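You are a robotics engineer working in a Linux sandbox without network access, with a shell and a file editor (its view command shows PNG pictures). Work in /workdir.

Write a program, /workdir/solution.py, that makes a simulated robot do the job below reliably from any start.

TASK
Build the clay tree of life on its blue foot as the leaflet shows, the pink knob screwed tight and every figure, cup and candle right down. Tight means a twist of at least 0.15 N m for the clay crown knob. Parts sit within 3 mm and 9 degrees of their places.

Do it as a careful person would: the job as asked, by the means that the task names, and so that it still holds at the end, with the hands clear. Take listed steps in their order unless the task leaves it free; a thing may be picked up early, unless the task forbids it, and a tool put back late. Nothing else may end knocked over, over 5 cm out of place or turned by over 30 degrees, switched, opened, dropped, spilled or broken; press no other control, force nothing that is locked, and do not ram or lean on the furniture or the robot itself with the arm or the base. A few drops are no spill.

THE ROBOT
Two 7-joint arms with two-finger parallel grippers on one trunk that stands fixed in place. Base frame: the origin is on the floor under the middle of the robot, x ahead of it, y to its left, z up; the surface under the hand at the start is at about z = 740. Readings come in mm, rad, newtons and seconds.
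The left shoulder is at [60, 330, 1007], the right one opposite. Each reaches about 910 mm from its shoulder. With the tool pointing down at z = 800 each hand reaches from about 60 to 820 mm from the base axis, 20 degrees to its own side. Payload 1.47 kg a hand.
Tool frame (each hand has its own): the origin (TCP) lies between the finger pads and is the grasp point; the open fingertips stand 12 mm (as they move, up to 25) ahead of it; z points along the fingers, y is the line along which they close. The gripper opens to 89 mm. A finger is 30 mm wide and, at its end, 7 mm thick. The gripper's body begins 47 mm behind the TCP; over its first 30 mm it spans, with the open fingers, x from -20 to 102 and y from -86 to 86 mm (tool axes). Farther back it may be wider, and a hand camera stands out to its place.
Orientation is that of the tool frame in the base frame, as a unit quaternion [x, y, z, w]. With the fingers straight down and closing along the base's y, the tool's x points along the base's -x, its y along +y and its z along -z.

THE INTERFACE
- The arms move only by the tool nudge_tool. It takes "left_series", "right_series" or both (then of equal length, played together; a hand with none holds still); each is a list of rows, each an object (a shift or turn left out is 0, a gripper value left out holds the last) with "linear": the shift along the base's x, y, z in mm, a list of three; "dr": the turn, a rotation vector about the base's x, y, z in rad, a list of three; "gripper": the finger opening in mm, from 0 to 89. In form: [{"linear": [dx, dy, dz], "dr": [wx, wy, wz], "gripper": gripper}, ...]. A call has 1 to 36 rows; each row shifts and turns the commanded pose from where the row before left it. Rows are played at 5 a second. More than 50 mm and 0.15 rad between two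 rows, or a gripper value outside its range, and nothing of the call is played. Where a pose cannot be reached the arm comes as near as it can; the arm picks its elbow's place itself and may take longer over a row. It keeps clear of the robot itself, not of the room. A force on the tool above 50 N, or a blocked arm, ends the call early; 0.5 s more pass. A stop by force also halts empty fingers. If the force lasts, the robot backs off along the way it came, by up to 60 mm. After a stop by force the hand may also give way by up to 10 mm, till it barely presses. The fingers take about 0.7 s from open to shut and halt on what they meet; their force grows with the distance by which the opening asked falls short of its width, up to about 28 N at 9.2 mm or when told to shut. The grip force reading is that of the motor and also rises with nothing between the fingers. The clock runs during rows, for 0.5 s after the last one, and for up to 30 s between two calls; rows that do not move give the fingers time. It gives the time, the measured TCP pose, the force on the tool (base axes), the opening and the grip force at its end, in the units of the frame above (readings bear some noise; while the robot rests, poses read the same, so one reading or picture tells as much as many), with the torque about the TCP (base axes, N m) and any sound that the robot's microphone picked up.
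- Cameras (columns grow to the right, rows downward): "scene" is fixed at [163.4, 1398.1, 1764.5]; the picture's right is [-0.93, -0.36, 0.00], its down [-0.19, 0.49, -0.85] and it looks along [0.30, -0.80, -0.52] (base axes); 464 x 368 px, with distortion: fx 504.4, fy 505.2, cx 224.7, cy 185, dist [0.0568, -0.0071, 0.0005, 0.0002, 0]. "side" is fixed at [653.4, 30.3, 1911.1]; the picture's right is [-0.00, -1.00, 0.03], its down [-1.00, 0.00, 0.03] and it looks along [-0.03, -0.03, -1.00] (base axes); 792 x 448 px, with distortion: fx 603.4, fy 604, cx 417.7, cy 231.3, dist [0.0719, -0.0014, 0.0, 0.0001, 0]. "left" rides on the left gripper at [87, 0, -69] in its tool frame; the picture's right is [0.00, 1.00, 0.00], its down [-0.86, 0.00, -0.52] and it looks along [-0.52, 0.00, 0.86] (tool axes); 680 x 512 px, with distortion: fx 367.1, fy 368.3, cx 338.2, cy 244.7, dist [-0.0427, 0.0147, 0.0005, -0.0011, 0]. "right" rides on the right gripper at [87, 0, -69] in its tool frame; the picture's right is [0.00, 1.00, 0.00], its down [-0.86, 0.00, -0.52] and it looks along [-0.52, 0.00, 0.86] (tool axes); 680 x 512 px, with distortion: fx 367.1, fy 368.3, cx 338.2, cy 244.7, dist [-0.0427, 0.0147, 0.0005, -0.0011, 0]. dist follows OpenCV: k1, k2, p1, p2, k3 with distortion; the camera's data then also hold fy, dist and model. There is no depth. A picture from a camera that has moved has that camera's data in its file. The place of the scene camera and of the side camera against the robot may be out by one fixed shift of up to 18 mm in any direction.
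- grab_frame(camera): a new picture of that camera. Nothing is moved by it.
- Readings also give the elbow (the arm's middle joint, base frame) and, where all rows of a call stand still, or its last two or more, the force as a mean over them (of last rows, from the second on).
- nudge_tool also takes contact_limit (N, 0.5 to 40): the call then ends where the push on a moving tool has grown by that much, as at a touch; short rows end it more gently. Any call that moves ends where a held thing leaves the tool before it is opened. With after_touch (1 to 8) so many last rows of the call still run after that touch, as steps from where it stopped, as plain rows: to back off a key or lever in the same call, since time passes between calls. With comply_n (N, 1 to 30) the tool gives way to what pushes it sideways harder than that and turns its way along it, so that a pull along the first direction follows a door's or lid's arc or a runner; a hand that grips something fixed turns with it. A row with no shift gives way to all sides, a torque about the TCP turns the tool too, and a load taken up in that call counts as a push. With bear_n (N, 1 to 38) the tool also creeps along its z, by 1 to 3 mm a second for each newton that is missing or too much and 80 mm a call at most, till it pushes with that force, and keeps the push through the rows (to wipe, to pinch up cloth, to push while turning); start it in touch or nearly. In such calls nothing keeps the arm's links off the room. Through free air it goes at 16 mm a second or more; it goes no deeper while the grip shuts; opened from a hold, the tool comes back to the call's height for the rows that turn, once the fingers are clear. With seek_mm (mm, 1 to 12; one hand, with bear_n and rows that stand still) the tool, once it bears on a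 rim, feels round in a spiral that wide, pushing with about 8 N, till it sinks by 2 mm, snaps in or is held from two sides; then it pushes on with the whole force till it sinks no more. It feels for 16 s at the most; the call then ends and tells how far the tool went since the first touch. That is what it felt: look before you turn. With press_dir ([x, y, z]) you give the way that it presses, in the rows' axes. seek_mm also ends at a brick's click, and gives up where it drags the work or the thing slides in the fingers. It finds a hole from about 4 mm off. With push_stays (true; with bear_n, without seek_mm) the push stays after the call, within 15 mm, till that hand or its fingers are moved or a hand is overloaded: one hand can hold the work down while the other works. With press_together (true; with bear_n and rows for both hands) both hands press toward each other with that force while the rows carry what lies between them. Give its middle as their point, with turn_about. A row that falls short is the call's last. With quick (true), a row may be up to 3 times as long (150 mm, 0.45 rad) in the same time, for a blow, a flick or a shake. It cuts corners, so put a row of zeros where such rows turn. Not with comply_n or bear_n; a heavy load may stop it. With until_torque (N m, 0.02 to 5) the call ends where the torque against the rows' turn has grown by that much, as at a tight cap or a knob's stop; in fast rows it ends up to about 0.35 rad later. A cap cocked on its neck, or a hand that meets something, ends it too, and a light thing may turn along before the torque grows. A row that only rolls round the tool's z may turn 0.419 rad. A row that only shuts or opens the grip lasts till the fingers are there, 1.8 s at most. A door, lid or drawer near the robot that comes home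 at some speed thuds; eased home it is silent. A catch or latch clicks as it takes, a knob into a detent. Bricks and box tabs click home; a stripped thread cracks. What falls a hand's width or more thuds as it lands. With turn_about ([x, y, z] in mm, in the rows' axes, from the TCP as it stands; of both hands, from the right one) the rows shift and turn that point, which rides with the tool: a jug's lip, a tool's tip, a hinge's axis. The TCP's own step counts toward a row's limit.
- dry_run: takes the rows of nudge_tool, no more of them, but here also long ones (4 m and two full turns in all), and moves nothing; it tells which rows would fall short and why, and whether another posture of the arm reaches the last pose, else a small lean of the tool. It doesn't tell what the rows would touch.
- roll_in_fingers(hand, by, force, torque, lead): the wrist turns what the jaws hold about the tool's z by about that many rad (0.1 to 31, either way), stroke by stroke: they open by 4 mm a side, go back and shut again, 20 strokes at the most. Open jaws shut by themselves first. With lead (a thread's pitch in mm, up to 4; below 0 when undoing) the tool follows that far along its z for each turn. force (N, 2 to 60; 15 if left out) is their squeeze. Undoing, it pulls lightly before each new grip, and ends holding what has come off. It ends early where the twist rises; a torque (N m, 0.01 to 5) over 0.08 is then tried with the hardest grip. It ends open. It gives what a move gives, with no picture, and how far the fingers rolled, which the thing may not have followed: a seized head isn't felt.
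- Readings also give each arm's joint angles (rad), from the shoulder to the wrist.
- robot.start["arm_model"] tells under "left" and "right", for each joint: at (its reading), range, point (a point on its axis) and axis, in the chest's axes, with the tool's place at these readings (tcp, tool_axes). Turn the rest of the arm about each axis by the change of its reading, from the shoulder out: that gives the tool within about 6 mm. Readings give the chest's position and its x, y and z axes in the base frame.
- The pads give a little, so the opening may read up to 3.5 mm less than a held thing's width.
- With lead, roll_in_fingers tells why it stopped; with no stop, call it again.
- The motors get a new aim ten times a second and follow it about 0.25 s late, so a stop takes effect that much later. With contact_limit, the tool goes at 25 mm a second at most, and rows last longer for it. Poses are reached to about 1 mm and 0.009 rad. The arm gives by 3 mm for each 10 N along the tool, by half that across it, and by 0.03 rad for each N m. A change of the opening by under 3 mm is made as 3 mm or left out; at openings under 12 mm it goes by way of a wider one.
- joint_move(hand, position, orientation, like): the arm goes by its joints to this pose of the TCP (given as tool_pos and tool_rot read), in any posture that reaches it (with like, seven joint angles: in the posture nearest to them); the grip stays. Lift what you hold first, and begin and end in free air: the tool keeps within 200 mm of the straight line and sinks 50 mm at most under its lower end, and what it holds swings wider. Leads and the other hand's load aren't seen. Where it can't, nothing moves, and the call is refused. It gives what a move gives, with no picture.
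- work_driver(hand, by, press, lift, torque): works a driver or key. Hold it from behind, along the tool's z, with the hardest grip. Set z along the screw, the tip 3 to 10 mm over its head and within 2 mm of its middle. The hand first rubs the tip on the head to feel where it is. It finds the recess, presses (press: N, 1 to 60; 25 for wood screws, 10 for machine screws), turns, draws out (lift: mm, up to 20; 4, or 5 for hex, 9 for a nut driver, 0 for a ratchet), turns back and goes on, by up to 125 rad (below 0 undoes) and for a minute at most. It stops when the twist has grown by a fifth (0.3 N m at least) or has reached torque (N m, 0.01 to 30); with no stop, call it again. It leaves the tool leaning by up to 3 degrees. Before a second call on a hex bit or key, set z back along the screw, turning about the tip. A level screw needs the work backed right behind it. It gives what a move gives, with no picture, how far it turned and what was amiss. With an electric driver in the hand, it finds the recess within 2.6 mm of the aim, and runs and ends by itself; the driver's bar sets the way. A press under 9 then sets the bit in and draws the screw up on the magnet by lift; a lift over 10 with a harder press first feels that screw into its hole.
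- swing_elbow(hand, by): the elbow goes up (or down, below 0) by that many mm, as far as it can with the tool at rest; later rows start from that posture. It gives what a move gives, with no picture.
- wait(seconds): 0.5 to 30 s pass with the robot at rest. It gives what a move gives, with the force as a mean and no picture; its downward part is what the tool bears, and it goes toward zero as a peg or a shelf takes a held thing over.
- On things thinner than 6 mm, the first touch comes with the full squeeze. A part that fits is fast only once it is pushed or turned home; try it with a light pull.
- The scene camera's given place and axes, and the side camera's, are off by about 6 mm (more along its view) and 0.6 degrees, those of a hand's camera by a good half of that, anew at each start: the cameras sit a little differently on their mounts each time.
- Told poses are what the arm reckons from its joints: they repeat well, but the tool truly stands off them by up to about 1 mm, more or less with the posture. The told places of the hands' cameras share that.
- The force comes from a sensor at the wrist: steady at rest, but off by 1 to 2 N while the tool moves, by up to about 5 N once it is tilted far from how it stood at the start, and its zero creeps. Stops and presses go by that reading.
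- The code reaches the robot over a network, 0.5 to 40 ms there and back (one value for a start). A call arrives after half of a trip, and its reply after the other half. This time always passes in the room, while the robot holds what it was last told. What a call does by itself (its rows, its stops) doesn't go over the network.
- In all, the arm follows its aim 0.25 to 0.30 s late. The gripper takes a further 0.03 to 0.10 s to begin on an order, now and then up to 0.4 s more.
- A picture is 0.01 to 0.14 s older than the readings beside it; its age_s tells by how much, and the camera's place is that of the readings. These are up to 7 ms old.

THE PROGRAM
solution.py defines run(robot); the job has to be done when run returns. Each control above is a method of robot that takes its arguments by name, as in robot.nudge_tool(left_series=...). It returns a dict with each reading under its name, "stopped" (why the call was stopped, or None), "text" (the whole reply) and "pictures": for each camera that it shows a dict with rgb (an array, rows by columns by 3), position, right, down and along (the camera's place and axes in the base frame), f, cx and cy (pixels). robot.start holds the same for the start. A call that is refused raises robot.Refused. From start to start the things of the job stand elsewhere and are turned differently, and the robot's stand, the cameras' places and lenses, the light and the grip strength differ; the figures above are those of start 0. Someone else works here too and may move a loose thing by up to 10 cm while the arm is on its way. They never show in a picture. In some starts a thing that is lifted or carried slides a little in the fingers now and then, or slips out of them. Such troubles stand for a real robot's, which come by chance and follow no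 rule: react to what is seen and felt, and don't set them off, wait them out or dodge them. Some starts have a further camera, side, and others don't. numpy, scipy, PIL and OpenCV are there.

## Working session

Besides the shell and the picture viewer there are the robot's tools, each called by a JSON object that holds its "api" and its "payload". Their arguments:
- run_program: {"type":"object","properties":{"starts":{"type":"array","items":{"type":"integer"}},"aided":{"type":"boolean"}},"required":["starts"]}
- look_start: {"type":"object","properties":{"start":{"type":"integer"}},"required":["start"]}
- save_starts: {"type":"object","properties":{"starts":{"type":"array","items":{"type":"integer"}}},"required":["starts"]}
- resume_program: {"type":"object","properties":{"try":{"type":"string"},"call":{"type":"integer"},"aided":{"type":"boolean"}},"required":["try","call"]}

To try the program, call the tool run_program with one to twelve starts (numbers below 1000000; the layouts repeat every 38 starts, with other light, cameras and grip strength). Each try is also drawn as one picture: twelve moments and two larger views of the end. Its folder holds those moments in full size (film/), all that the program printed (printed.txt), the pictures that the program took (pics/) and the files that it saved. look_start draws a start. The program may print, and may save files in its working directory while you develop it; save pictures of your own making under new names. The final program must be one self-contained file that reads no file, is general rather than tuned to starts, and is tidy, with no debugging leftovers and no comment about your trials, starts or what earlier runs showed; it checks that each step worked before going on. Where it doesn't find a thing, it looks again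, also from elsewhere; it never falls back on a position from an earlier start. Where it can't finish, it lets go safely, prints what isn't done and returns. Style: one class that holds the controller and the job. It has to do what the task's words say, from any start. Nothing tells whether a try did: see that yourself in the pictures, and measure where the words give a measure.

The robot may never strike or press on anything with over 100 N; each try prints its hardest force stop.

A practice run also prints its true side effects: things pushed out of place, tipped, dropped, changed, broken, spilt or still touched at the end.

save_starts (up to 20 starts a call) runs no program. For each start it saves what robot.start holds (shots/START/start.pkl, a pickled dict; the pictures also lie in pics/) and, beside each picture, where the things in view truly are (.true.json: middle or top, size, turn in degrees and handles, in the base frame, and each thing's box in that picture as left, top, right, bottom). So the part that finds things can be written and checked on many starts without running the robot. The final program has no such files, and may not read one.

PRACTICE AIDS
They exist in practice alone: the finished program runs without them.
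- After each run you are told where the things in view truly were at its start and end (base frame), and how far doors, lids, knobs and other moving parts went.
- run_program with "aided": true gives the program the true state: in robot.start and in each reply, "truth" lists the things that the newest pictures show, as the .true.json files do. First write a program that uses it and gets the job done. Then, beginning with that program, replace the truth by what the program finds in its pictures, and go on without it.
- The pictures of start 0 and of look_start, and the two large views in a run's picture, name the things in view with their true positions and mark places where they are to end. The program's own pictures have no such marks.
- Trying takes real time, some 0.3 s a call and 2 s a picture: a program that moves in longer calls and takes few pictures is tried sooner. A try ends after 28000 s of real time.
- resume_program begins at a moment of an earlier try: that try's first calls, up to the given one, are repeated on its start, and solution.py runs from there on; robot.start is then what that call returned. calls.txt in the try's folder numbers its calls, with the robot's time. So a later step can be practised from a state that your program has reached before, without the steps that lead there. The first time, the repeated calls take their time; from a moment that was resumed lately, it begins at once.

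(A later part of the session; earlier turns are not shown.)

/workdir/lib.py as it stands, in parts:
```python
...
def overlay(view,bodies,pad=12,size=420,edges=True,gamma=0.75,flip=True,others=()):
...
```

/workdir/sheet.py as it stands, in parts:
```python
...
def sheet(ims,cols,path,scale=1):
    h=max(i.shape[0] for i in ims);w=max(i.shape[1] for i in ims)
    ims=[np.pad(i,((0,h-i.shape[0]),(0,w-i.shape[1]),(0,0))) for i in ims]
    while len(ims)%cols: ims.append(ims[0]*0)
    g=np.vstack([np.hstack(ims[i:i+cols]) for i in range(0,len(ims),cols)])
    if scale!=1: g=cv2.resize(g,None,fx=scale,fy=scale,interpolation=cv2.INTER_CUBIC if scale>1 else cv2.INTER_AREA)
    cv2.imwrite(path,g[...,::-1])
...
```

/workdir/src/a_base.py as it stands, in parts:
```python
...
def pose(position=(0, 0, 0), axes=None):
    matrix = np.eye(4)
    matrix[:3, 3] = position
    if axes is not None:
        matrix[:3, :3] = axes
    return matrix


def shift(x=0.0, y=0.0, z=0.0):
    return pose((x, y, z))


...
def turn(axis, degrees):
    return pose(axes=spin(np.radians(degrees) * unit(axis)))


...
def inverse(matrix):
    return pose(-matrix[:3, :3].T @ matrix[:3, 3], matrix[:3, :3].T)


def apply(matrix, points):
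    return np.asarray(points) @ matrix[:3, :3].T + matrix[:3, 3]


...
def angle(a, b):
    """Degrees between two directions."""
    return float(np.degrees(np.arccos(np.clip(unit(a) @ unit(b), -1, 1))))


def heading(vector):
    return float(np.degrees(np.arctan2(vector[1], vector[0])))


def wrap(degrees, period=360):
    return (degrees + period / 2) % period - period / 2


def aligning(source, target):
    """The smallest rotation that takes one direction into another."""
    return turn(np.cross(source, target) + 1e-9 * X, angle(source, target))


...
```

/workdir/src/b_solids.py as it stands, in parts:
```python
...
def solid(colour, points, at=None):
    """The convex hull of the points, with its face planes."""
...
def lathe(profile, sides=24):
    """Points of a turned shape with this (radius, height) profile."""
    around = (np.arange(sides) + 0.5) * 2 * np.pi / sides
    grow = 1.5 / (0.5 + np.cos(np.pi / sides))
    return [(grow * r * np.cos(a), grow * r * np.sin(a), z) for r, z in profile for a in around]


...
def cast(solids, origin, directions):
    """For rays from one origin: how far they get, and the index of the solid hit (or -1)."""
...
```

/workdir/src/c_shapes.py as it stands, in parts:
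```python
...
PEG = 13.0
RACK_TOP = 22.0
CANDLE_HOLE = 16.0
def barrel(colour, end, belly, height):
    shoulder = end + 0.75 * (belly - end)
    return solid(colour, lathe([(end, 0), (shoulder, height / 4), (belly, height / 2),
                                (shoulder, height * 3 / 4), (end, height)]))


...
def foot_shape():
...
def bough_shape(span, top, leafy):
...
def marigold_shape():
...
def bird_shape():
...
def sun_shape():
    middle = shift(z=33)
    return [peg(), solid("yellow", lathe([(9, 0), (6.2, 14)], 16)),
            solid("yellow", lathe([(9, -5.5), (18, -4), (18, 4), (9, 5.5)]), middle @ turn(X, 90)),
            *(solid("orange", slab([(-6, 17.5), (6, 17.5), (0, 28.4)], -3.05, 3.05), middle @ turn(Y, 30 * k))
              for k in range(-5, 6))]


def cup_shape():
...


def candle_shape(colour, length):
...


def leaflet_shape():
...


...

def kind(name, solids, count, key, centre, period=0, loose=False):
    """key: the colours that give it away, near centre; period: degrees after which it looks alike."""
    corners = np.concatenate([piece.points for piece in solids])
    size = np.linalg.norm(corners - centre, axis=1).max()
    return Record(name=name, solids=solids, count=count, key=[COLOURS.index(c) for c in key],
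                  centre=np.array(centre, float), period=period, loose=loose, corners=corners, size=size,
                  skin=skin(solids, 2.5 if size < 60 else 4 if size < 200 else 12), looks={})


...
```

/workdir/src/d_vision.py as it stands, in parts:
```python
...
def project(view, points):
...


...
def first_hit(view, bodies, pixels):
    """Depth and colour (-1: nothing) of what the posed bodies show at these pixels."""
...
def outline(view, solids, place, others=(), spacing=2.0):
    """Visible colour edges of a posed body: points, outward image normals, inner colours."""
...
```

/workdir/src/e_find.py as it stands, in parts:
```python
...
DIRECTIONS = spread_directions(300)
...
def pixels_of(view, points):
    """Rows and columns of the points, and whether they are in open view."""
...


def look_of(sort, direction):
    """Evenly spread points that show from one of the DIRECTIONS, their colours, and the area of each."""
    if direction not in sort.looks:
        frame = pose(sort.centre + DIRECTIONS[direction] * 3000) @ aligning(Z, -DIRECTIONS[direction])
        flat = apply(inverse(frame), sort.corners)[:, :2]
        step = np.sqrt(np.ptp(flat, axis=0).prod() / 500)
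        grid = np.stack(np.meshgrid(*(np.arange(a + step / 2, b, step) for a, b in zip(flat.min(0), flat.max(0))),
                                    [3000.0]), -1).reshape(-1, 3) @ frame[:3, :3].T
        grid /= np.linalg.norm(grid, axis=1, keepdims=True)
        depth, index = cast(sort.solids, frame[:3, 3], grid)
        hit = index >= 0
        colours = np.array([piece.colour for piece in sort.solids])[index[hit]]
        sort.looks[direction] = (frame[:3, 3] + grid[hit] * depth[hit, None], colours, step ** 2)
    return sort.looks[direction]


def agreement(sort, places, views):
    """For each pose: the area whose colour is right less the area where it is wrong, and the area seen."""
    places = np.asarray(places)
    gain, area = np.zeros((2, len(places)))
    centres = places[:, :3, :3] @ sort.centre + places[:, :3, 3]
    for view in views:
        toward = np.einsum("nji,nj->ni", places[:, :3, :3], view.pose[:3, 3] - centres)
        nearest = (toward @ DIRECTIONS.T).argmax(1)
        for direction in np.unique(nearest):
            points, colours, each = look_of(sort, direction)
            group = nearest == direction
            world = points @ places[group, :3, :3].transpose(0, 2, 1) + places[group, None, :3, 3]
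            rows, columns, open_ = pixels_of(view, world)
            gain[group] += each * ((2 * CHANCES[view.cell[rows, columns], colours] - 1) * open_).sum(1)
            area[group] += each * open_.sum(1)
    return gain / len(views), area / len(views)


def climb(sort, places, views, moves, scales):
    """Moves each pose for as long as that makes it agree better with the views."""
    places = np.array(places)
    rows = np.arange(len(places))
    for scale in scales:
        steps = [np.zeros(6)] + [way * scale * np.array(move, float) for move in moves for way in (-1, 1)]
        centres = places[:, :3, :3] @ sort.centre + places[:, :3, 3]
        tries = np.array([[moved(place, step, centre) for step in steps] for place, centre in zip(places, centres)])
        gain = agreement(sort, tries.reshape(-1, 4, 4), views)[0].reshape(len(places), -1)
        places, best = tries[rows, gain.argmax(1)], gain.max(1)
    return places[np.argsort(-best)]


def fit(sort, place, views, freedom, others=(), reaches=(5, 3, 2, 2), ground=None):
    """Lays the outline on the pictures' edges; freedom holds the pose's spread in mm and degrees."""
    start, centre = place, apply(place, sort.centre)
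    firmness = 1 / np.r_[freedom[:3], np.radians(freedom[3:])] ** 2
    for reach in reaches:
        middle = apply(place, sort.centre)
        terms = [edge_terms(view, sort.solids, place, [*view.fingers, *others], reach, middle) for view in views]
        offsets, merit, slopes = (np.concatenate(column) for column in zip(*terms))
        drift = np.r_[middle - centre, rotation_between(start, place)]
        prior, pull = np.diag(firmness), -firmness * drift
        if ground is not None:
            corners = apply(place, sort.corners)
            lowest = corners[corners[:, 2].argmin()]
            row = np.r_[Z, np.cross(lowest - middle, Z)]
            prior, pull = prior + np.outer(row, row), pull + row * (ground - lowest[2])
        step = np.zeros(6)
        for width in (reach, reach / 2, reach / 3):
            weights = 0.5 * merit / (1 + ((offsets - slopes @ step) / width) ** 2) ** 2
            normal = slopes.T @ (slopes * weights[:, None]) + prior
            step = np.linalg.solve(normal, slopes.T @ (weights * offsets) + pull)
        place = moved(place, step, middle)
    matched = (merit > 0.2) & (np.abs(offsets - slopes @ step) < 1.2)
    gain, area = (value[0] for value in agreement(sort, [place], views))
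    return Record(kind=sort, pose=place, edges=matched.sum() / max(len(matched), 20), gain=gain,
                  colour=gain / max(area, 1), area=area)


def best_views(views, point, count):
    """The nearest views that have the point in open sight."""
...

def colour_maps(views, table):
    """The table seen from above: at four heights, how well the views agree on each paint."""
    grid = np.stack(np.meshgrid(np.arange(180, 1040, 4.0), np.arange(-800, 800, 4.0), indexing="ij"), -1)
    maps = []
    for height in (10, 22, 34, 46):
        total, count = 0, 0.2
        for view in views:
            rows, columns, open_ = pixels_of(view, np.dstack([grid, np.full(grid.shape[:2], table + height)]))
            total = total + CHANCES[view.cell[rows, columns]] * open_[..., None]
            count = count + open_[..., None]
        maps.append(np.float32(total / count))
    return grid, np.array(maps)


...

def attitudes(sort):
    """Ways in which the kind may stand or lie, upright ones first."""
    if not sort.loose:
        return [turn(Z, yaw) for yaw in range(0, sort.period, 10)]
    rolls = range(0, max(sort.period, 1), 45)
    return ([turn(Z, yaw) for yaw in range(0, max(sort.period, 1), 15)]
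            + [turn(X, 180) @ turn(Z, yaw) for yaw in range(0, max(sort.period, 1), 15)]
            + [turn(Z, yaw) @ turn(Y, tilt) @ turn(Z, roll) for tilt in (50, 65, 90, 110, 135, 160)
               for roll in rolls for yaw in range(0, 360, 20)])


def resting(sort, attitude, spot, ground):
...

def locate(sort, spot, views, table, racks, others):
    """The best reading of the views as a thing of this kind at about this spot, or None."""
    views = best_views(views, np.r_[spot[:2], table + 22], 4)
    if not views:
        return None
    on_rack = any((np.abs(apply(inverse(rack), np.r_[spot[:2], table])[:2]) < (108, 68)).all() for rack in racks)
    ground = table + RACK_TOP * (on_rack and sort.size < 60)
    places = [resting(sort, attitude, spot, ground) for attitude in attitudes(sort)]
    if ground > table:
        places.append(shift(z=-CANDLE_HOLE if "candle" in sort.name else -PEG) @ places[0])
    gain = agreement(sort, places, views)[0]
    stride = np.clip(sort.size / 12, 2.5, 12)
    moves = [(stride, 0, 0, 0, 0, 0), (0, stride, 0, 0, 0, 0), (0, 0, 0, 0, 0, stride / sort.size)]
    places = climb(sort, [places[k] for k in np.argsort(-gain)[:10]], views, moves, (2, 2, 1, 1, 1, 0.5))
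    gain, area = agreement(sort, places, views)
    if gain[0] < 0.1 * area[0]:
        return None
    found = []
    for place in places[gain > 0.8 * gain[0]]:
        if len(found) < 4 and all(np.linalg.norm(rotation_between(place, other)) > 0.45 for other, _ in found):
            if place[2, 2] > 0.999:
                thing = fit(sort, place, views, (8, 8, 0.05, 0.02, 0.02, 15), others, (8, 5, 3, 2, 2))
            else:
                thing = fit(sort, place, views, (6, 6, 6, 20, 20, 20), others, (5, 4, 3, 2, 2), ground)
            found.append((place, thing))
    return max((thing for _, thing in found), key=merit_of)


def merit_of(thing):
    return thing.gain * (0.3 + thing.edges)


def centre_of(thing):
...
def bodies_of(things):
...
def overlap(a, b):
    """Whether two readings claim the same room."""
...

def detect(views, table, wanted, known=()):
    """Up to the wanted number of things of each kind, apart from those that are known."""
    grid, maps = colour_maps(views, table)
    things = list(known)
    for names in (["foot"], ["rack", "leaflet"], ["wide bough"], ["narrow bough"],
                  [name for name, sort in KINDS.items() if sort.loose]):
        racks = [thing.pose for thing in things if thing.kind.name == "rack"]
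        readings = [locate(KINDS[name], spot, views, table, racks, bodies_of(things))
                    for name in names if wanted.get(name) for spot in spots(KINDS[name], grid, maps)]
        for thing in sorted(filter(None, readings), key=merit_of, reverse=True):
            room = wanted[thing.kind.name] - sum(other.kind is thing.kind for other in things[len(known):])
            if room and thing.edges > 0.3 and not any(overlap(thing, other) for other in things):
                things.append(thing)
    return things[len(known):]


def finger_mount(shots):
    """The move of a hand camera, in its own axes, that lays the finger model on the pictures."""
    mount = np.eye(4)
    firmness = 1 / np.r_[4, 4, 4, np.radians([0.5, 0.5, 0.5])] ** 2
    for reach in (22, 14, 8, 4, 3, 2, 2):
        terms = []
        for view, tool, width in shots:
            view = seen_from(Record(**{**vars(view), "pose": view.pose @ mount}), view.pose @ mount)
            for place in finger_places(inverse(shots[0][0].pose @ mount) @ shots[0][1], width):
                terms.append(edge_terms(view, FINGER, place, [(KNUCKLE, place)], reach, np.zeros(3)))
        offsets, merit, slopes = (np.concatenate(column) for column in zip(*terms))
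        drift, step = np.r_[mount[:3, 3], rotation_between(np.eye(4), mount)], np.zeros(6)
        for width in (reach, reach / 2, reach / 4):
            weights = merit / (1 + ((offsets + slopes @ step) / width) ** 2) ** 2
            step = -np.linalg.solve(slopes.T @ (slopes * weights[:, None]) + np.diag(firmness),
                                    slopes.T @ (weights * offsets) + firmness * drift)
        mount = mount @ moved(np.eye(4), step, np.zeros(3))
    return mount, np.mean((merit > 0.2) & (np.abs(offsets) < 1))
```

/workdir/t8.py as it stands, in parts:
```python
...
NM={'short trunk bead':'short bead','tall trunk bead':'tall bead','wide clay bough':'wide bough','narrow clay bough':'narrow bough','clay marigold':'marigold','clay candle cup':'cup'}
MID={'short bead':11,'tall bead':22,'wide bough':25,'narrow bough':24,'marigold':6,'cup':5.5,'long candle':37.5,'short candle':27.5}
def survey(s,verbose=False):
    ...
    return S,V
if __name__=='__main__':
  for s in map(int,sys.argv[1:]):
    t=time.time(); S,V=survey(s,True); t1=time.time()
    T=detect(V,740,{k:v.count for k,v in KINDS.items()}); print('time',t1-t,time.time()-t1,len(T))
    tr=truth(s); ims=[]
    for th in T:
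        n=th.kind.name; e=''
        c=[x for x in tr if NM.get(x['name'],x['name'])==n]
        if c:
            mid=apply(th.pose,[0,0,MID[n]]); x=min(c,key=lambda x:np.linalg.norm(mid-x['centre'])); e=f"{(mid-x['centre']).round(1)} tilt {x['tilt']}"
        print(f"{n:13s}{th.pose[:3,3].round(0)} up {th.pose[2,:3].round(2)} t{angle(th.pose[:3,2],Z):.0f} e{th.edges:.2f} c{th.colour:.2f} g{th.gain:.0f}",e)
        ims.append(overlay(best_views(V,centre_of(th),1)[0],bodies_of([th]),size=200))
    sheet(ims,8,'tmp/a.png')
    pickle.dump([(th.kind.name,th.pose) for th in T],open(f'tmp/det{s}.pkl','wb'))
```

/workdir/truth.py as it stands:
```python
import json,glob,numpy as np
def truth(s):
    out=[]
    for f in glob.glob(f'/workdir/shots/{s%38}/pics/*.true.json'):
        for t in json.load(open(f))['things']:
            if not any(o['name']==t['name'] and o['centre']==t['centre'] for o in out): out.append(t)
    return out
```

View /workdir/tmp/a.png

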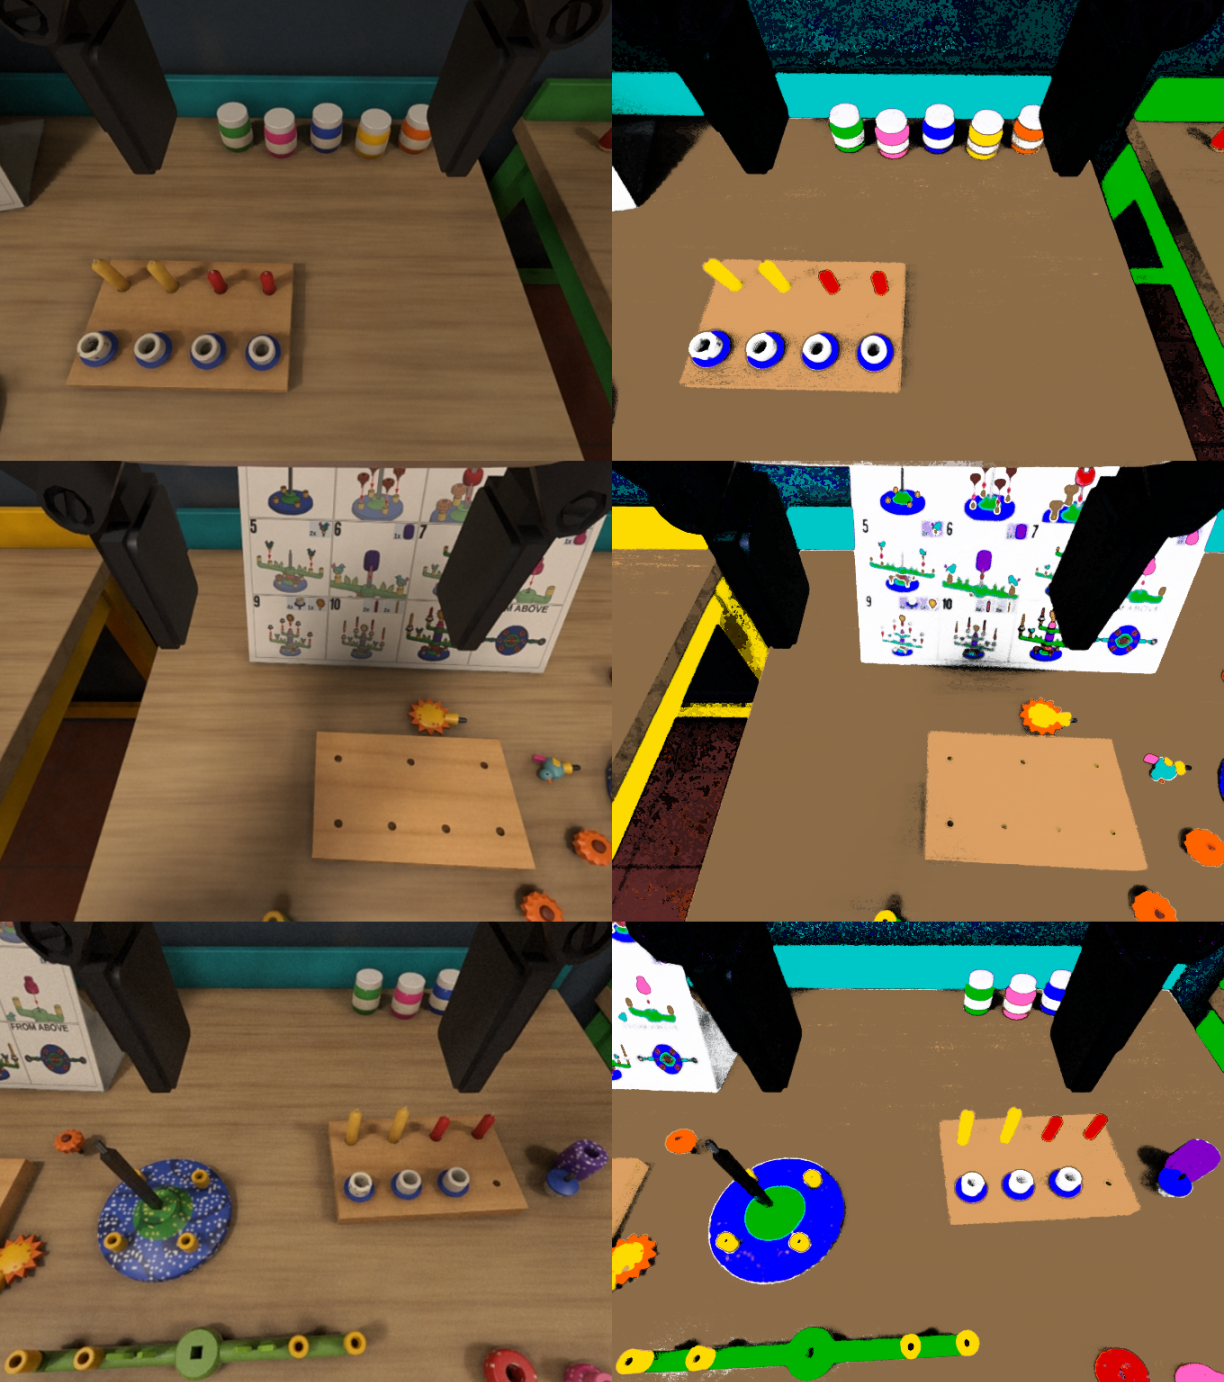

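```bash
cd /workdir && python3 - <<'EOF'
import re
s=open('src/e_find.py').read()
a=s.index('def look_of'); b=s.index('def climb')
s=s[:a]+'''def look_of(sort, direction):
    """Evenly spread points on and just round the kind as seen from one of the DIRECTIONS."""
    if direction not in sort.looks:
        frame = pose(sort.centre + DIRECTIONS[direction] * 3000) @ aligning(Z, -DIRECTIONS[direction])
        flat = apply(inverse(frame), sort.corners)[:, :2]
        step = np.sqrt(np.ptp(flat, axis=0).prod() / 400)
        lines = (np.arange(a - 2.5 * step, b + 3 * step, step) for a, b in zip(flat.min(0), flat.max(0)))
        grid = np.stack(np.meshgrid(*lines, [3000.0]), -1).reshape(-1, 3) @ frame[:3, :3].T
        grid /= np.linalg.norm(grid, axis=1, keepdims=True)
        depth, index = cast(sort.solids, frame[:3, 3], grid)
        hit = np.flatnonzero(index >= 0)
        gap, nearest = cKDTree(3000 * grid[hit]).query(3000 * grid)
        keep = (gap == 0) | (gap > 1.2 * step) & (gap < 2.5 * step)
        source = hit[nearest[keep]]
        sort.looks[direction] = Record(
            points=frame[:3, 3] + grid[keep] * depth[source, None], inside=gap[keep] == 0, area=step ** 2,
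            colours=np.array([piece.colour for piece in sort.solids])[index[source]])
    return sort.looks[direction]


def agreement(sort, places, views):
    """For each pose: the area whose colour is right less the area where it is wrong, and the area seen."""
    places = np.asarray(places)
    gain, area = np.zeros((2, len(places)))
    centres = places[:, :3, :3] @ sort.centre + places[:, :3, 3]
    for view in views:
        toward = np.einsum("nji,nj->ni", places[:, :3, :3], view.pose[:3, 3] - centres)
        nearest = (toward @ DIRECTIONS.T).argmax(1)
        for direction in np.unique(nearest):
            look, group = look_of(sort, direction), nearest == direction
            world = look.points @ places[group, :3, :3].transpose(0, 2, 1) + places[group, None, :3, 3]
            rows, columns, open_ = pixels_of(view, world)
            chance = CHANCES[view.cell[rows, columns], look.colours]
            gain[group] += look.area * (np.where(look.inside, 2 * chance - 1, -1.5 * chance) * open_).sum(1)
            area[group] += look.area * (open_ & look.inside).sum(1)
    return gain / len(views), area / len(views)


'''+s[b:]
a=s.index('def colour_maps'); b=s.index('def attitudes')
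s=s[:a]+'''def colour_map(views, grid, height):
    """How well the views agree on each paint at the points of a level grid."""
    total, count = 0, 0.2
    for view in views:
        rows, columns, open_ = pixels_of(view, np.dstack([grid, np.full(grid.shape[:2], height)]))
        total = total + CHANCES[view.cell[rows, columns]] * open_[..., None]
        count = count + open_[..., None]
    return np.float32(total / count)


def level_grid(low, high):
    return np.stack(np.meshgrid(*(np.arange(a, b, 4.0) for a, b in zip(low, high)), indexing="ij"), -1)


def table_outline(views, height):
    """The corners of the largest stretch of wood in front of the robot."""
    grid = level_grid((100, -900), (1300, 900))
    wood = colour_map(views, grid, height)[..., [COLOURS.index("table"), COLOURS.index("rack")]].sum(-1) > 0.6
    _, labels, sizes, _ = cv2.connectedComponentsWithStats(cv2.erode(np.uint8(wood), np.ones((3, 3))))
    top = np.float32(grid[labels == 1 + sizes[1:, cv2.CC_STAT_AREA].argmax()])
    return cv2.boxPoints(cv2.minAreaRect(top))


def inset(corners, point):
    """How far the point lies inside the outline."""
    return cv2.pointPolygonTest(corners, (float(point[0]), float(point[1])), True)


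def spots(sort, grid, maps, table):
    """Places on the table where the kind's key colour gathers."""
    blur = 1.5 if sort.size < 60 else 3 if "bough" in sort.name else 10
    strength = np.max([cv2.GaussianBlur(level[..., sort.key].sum(-1), (0, 0), blur) for level in maps], 0)
    reach = int(4 * blur) | 1
    peaks = (strength >= cv2.dilate(strength, np.ones((reach, reach)))) & (strength > 0.15)
    found = grid[peaks][np.argsort(-strength[peaks])]
    return [spot for spot in found if inset(table.corners, spot) > -15][:3 * sort.count + 12]


'''+s[b:]
a=s.index('def locate'); b=s.index('def merit_of')
s=s[:a]+'''def locate(sort, spot, views, table, others):
    """The best reading of the views as a thing of this kind at about this spot, or None."""
    middle = np.r_[spot[:2], table.height + 22]
    views = best_views(views, middle, 4)
    if not views:
        return None
    on_rack = sort.size < 60 and any((np.abs(apply(inverse(other.pose), middle)[:2]) < (108, 68)).all()
                                     for other in others if other.kind.name == "rack")
    ground = table.height + RACK_TOP * on_rack
    places = [resting(sort, attitude, spot, ground) for attitude in attitudes(sort)]
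    if on_rack and sort.stem:
        places += [shift(z=-sort.stem) @ place for place in places if place[2, 2] > 0.999]
    gain = agreement(sort, places, views)[0]
    stride = np.clip(sort.size / 12, 2.5, 12)
    moves = [(stride, 0, 0, 0, 0, 0), (0, stride, 0, 0, 0, 0), (0, 0, 0, 0, 0, stride / sort.size)]
    scales = (2, 2, 1, 1, 1, 0.5) if sort.loose else (6, 4, 4, 2, 2, 2, 1, 1, 1, 0.5)
    places = climb(sort, [places[k] for k in np.argsort(-gain)[:10]], views, moves, scales)
    gain, area = agreement(sort, places, views)
    if gain[0] < 0.15 * area[0]:
        return None
    starts, found, bodies = [], [], bodies_of(others)
    for place in places[gain > 0.75 * gain[0]]:
        if len(starts) < 4 and all(difference(sort, place, other) > 25 for other in starts):
            starts.append(place)
            if abs(place[2, 2]) > 0.999:
                found.append(fit(sort, place, views, (8, 8, 0.05, 0.02, 0.02, 15), bodies, (8, 5, 3, 2, 2)))
            else:
                found.append(fit(sort, place, views, (6, 6, 6, 20, 20, 20), bodies, (5, 4, 3, 2, 2), ground))
    return max(found, key=merit_of)


def difference(sort, a, b):
    """Degrees by which two poses of the kind look turned."""
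    lean = angle(a[:3, 2], b[:3, 2])
    if not sort.period:
        return lean
    righted = aligning(b[:3, 2], a[:3, 2]) @ b
    return max(lean, abs(wrap(heading(a[:3, :3].T @ righted[:3, 0]), sort.period)))


'''+s[b:]
s=s.replace("return thing.gain * (0.3 + thing.edges)","return thing.gain * (0.3 + thing.edges) * (1.08 if thing.pose[2, 2] > 0.999 else 1)")
a=s.index('def detect'); b=s.index('def finger_mount')
s=s[:a]+'''def detect(views, table, wanted, known=()):
    """Up to the wanted number of things of each kind, apart from those that are known."""
    grid = level_grid(table.corners.min(0) - 20, table.corners.max(0) + 20)
    maps = [colour_map(views, grid, table.height + height) for height in (10, 22, 34, 46)]
    things = list(known)
    for names in (["foot"], ["rack", "leaflet"], ["wide bough"], ["narrow bough"],
                  [name for name, sort in KINDS.items() if sort.loose]):
        readings = [locate(KINDS[name], spot, views, table, things) for name in names if wanted.get(name)
                    for spot in spots(KINDS[name], grid, maps, table)]
        for thing in sorted(filter(None, readings), key=merit_of, reverse=True):
            room = wanted[thing.kind.name] - sum(other.kind is thing.kind for other in things[len(known):])
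            if room and thing.edges > 0.3 and not any(overlap(thing, other) for other in things):
                things.append(thing)
    return things[len(known):]


'''+s[b:]
s=s.replace('''    rolls = range(0, max(sort.period, 1), 45)
    return ([turn(Z, yaw) for yaw in range(0, max(sort.period, 1), 15)]
            + [turn(X, 180) @ turn(Z, yaw) for yaw in range(0, max(sort.period, 1), 15)]
            + [turn(Z, yaw) @ turn(Y, tilt) @ turn(Z, roll) for tilt in (50, 65, 90, 110, 135, 160)
               for roll in rolls for yaw in range(0, 360, 20)])''','''    period = max(sort.period, 1)
    return ([turn(X, tilt) @ turn(Z, yaw) for tilt in sort.tilts if tilt % 180 == 0 for yaw in range(0, period, 15)]
            + [turn(Z, yaw) @ turn(Y, tilt) @ turn(Z, roll) for tilt in sort.tilts if tilt % 180
               for roll in range(0, period, 45) for yaw in range(0, 360, 20)])''')
open('src/e_find.py','w').write(s)
s=open('src/c_shapes.py').read()
a=s.index('def kind(')
s=s[:a]+'''def kind(name, solids, count, key, centre, period=0, tilts=(), stem=0.0):
    """key: the colours that give it away, near centre; period: degrees after which it looks alike;
    tilts: about how it may lie; stem: how deep it stands in a hole."""
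    corners = np.concatenate([piece.points for piece in solids])
    size = np.linalg.norm(corners - centre, axis=1).max()
    return Record(name=name, solids=solids, count=count, key=[COLOURS.index(c) for c in key],
                  centre=np.array(centre, float), period=period, tilts=tilts, loose=bool(tilts), stem=stem,
                  corners=corners, size=size, looks={},
                  skin=skin(solids, 2.5 if size < 60 else 4 if size < 200 else 12))


KINDS = {each.name: each for each in (
    kind("foot", foot_shape(), 1, ["blue"], (0, 0, 20), 90),
    kind("rack", [solid("rack", box((-110, 110), (-70, 70), (0, RACK_TOP)))], 2, ["rack"], (0, 0, 22), 180),
    kind("leaflet", leaflet_shape(), 1, ["white"], (40, 0, 70), 360),
    kind("wide bough", bough_shape(145, 49.1, True), 1, ["green"], (0, 0, 22), 180),
    kind("narrow bough", bough_shape(57, 47.3, False), 1, ["green"], (0, 0, 22), 180),
    kind("short bead", [barrel("red", 18.3, 20.6, 21.8)], 1, ["red"], (0, 0, 11), 0, (0, 90)),
    kind("tall bead", [barrel("purple", 18.2, 20.7, 43.7)], 1, ["purple"], (0, 0, 22), 0, (0, 90)),
    kind("knob", [barrel("pink", 15.7, 17.6, 17.9), solid("pink", lathe([(10.8, 17.9), (10.8, 33.3)]))],
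         1, ["pink"], (0, 0, 14), 0, (0, 90, 108, 180)),
    kind("marigold", marigold_shape(), 4, ["orange"], (0, 0, 14), 30, (0, 61, 84, 120, 162, 180), PEG),
    kind("bird", bird_shape(), 2, ["teal"], (2, 0, 19), 360, (0, 60, 82, 105, 135, 165), PEG),
    kind("sun", sun_shape(), 1, ["yellow"], (0, 0, 31), 180, (0, 65, 93, 180), PEG),
    kind("cup", cup_shape(), 4, ["blue", "white"], (0, 0, 11), 0, (0, 49, 80, 109, 180), PEG),
    kind("long candle", candle_shape("yellow", 75), 2, ["yellow"], (0, 0, 40), 0, (0, 90), CANDLE_HOLE),
    kind("short candle", candle_shape("red", 55), 2, ["red"], (0, 0, 30), 0, (0, 90), CANDLE_HOLE))}
'''
open('src/c_shapes.py','w').write(s)
s=open('t8.py').read()
a=s.index("if __name__")
s=s[:a]+'''if __name__=='__main__':
  ims=[]
  for s in map(int,sys.argv[1:]):
    t=time.time(); S,V=survey(s); table=Record(height=740.,corners=table_outline(V,740))
    T=detect(V,table,{k:v.count for k,v in KINDS.items()}); print(s,'time',round(time.time()-t),len(T),table.corners.round().astype(int).tolist(),'missing',[k for k,v in KINDS.items() if sum(t.kind is v for t in T)<v.count])
    tr=truth(s); line=''
    for th in T:
        n=th.kind.name; e=''; tilt=angle(th.pose[:3,2],Z)
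        c=[x for x in tr if NM.get(x['name'],x['name'])==n]; bad=th.edges<0.6 or th.colour<0.4
        if c:
            mid=apply(th.pose,[0,0,MID[n]]); x=min(c,key=lambda x:np.linalg.norm(mid-x['centre'])); e=f"{(mid-x['centre']).round(1)} tilt {x['tilt']}"
            bad|=np.linalg.norm(mid-x['centre'])>3 or abs(tilt-x['tilt'])>8
        if bad: print(f"   {n:13s}{th.pose[:3,3].round(0)} t{tilt:.0f} e{th.edges:.2f} c{th.colour:.2f} g{th.gain:.0f}",e)
        if bad or n in('bird','sun','knob') or tilt>1: ims.append(lab(overlay(best_views(V,centre_of(th),1)[0],bodies_of([th]),size=130),f'{s} {tilt:.0f}'))
    pickle.dump([(th.kind.name,th.pose) for th in T],open(f'tmp/det{s}.pkl','wb'))
  sheet(ims,12,f'tmp/a{sys.argv[1]}.png')
'''
open('t8.py','w').write(s)
EOF
export OMP_NUM_THREADS=1 OPENBLAS_NUM_THREADS=1; (python3 t8.py 0 2 8 9 12 14 > tmp/o1.txt 2>&1 & python3 t8.py 20 21 28 30 31 35 > tmp/o2.txt 2>&1; wait); cat tmp/o1.txt tmp/o2.txt
```

```text
0 time 24 20 [[396, -744], [1112, -744], [1112, 544], [396, 544]] missing ['cup']
   long candle  [ 739. -320.  762.] t0 e0.70 c0.53 g348 [ 0.3  0.5 16.5] tilt 0
   short candle [ 714. -371.  746.] t0 e0.96 c0.32 g182 [-0.6  0.2  0.5] tilt 0
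   short candle [ 690. -421.  762.] t0 e0.61 c0.38 g193 [-0.2  0.2 16.5] tilt 0
2 time 20 19 [[256, -744], [964, -744], [964, 544], [256, 544]] missing ['bird', 'cup']
   marigold     [462. 453. 764.] t145 e0.64 c0.58 g469 [  1.1 -11.3   8.4] tilt 61
   long candle  [ 653. -327.  762.] t0 e0.58 c0.53 g396 [-0.5 -0.3 16.5] tilt 0
   long candle  [ 654. -271.  762.] t0 e0.62 c0.60 g377 [-0.6 -0.1 16.5] tilt 0
   short candle [ 653. -383.  762.] t0 e0.63 c0.39 g197 [-1.1  0.  16.5] tilt 0
   short candle [ 653. -439.  762.] t0 e0.54 c0.34 g175 [-0.3  0.  16.5] tilt 0
Traceback (most recent call last):
  File "/workdir/t8.py", line 19, in <module>
    T=detect(V,table,{k:v.count for k,v in KINDS.items()}); print(s,'time',round(time.time()-t),len(T),table.corners.round().astype(int).tolist(),'missing',[k for k,v in KINDS.items() if sum(t.kind is v for t in T)<v.count])
  File "/workdir/src/e_find.py", line 256, in detect
    readings = [locate(KINDS[name], spot, views, table, things) for name in names if wanted.get(name)
                ~~~~~~^^^^^^^^^^^^^^^^^^^^^^^^^^^^^^^^^^^^^^^^^
  File "/workdir/src/e_find.py", line 215, in locate
    return max(found, key=merit_of)
ValueError: max() iterable argument is empty
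Traceback (most recent call last):
  File "/workdir/t8.py", line 19, in <module>
    T=detect(V,table,{k:v.count for k,v in KINDS.items()}); print(s,'time',round(time.time()-t),len(T),table.corners.round().astype(int).tolist(),'missing',[k for k,v in KINDS.items() if sum(t.kind is v for t in T)<v.count])
  File "/workdir/src/e_find.py", line 256, in detect
    readings = [locate(KINDS[name], spot, views, table, things) for name in names if wanted.get(name)
                ~~~~~~^^^^^^^^^^^^^^^^^^^^^^^^^^^^^^^^^^^^^^^^^
  File "/workdir/src/e_find.py", line 215, in locate
    return max(found, key=merit_of)
ValueError: max() iterable argument is empty
```

```bash
cd /workdir && python3 - <<'EOF'
s=open('src/e_find.py').read()
s=s.replace('def agreement(sort, places, views):','def agreement(sort, places, views, ground=0.0, others=()):')
s=s.replace('''            chance = CHANCES[view.cell[rows, columns], look.colours]
''','''            open_ &= world[..., 2] > ground - np.where(look.inside, 0.5, 50)
            if others:
                depth = first_hit(view, others, project(view, world))[0].reshape(open_.shape)
                open_ &= depth > np.linalg.norm(world - view.pose[:3, 3], axis=2) - np.where(look.inside, 1.5, 6)
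            chance = CHANCES[view.cell[rows, columns], look.colours]
''')
s=s.replace('def climb(sort, places, views, moves, scales):','def climb(sort, places, views, ground, moves, scales):')
s=s.replace('agreement(sort, tries.reshape(-1, 4, 4), views)[0]','agreement(sort, tries.reshape(-1, 4, 4), views, ground)[0]')
s=s.replace('agreement(sort, [place], views))','agreement(sort, [place], views, others=others))')
s=s.replace('gain = agreement(sort, places, views)[0]','gain = agreement(sort, places, views, ground)[0]')
s=s.replace('[:10]], views, moves, scales)','[:10]], views, ground, moves, scales)')
s=s.replace('''    gain, area = agreement(sort, places, views)
    if gain[0] < 0.15 * area[0]:''','''    gain, area = agreement(sort, places, views, ground)
    if gain[0] <= 0.15 * area[0]:''')
open('src/e_find.py','w').write(s)
EOF
export OMP_NUM_THREADS=1 OPENBLAS_NUM_THREADS=1; (python3 t8.py 0 2 8 9 12 14 > tmp/o1.txt 2>&1 & python3 t8.py 20 21 28 30 31 35 > tmp/o2.txt 2>&1; wait); cat tmp/o1.txt tmp/o2.txt; python3 -c "
import cv2,numpy as np
cv2.imwrite('tmp/a.png',np.vstack([cv2.imread('tmp/a0.png'),cv2.imread('tmp/a20.png')]))"
```

```text
0 time 18 20 [[396, -744], [1112, -744], [1112, 544], [396, 544]] missing ['cup']
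2 time 17 19 [[256, -744], [964, -744], [964, 544], [256, 544]] missing ['bird', 'cup']
   marigold     [462. 453. 764.] t145 e0.64 c0.58 g469 [  1.1 -11.3   8.4] tilt 61
8 time 17 18 [[348, -544], [1064, -544], [1064, 744], [348, 744]] missing ['bird', 'cup']
9 time 19 18 [[396, -596], [1116, -596], [1116, 692], [396, 692]] missing ['bird', 'cup']
12 time 18 19 [[348, -692], [1068, -692], [1068, 592], [348, 592]] missing ['bird', 'cup']
14 time 16 20 [[396, -744], [1116, -744], [1116, 544], [396, 544]] missing ['cup']
   short bead   [ 498. -450.  757.] t73 e0.71 c0.64 g883 [-6.6  4.2  9.6] tilt 0
   bird         [1130. -704.  748.] t62 e0.30 c0.41 g225 
20 time 17 19 [[256, 644], [256, -644], [968, -644], [968, 644]] missing ['bird', 'cup']
21 time 18 20 [[396, -696], [1116, -696], [1116, 592], [396, 592]] missing ['cup']
   rack         [ 605. -318.  740.] t0 e0.76 c0.35 g9446 
   short bead   [ 663. -519.  759.] t83 e0.43 c0.60 g821 [-5.6  2.8  8.9] tilt 0
28 time 17 19 [[348, 492], [348, -796], [1068, -796], [1068, 492]] missing ['bird', 'cup']
   marigold     [553. -14. 753.] t0 e0.59 c0.76 g612 [-0.  -1.6  0. ] tilt 0
30 time 17 19 [[348, 544], [348, -744], [1064, -744], [1064, 544]] missing ['bird', 'cup']
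31 time 17 20 [[256, 744], [256, -544], [964, -544], [964, 744]] missing ['cup']
35 time 16 20 [[236, 592], [236, -696], [916, -696], [916, 592]] missing ['cup']
   rack         [ 421. -260.  740.] t0 e0.87 c0.39 g11078 
   short bead   [ 407. -438.  758.] t79 e0.74 c0.69 g892 [-3.3  3.8  9. ] tilt 0
   marigold     [340. 440. 752.] t37 e0.74 c0.80 g642 [ 5.2  4.4 -2. ] tilt 0
```

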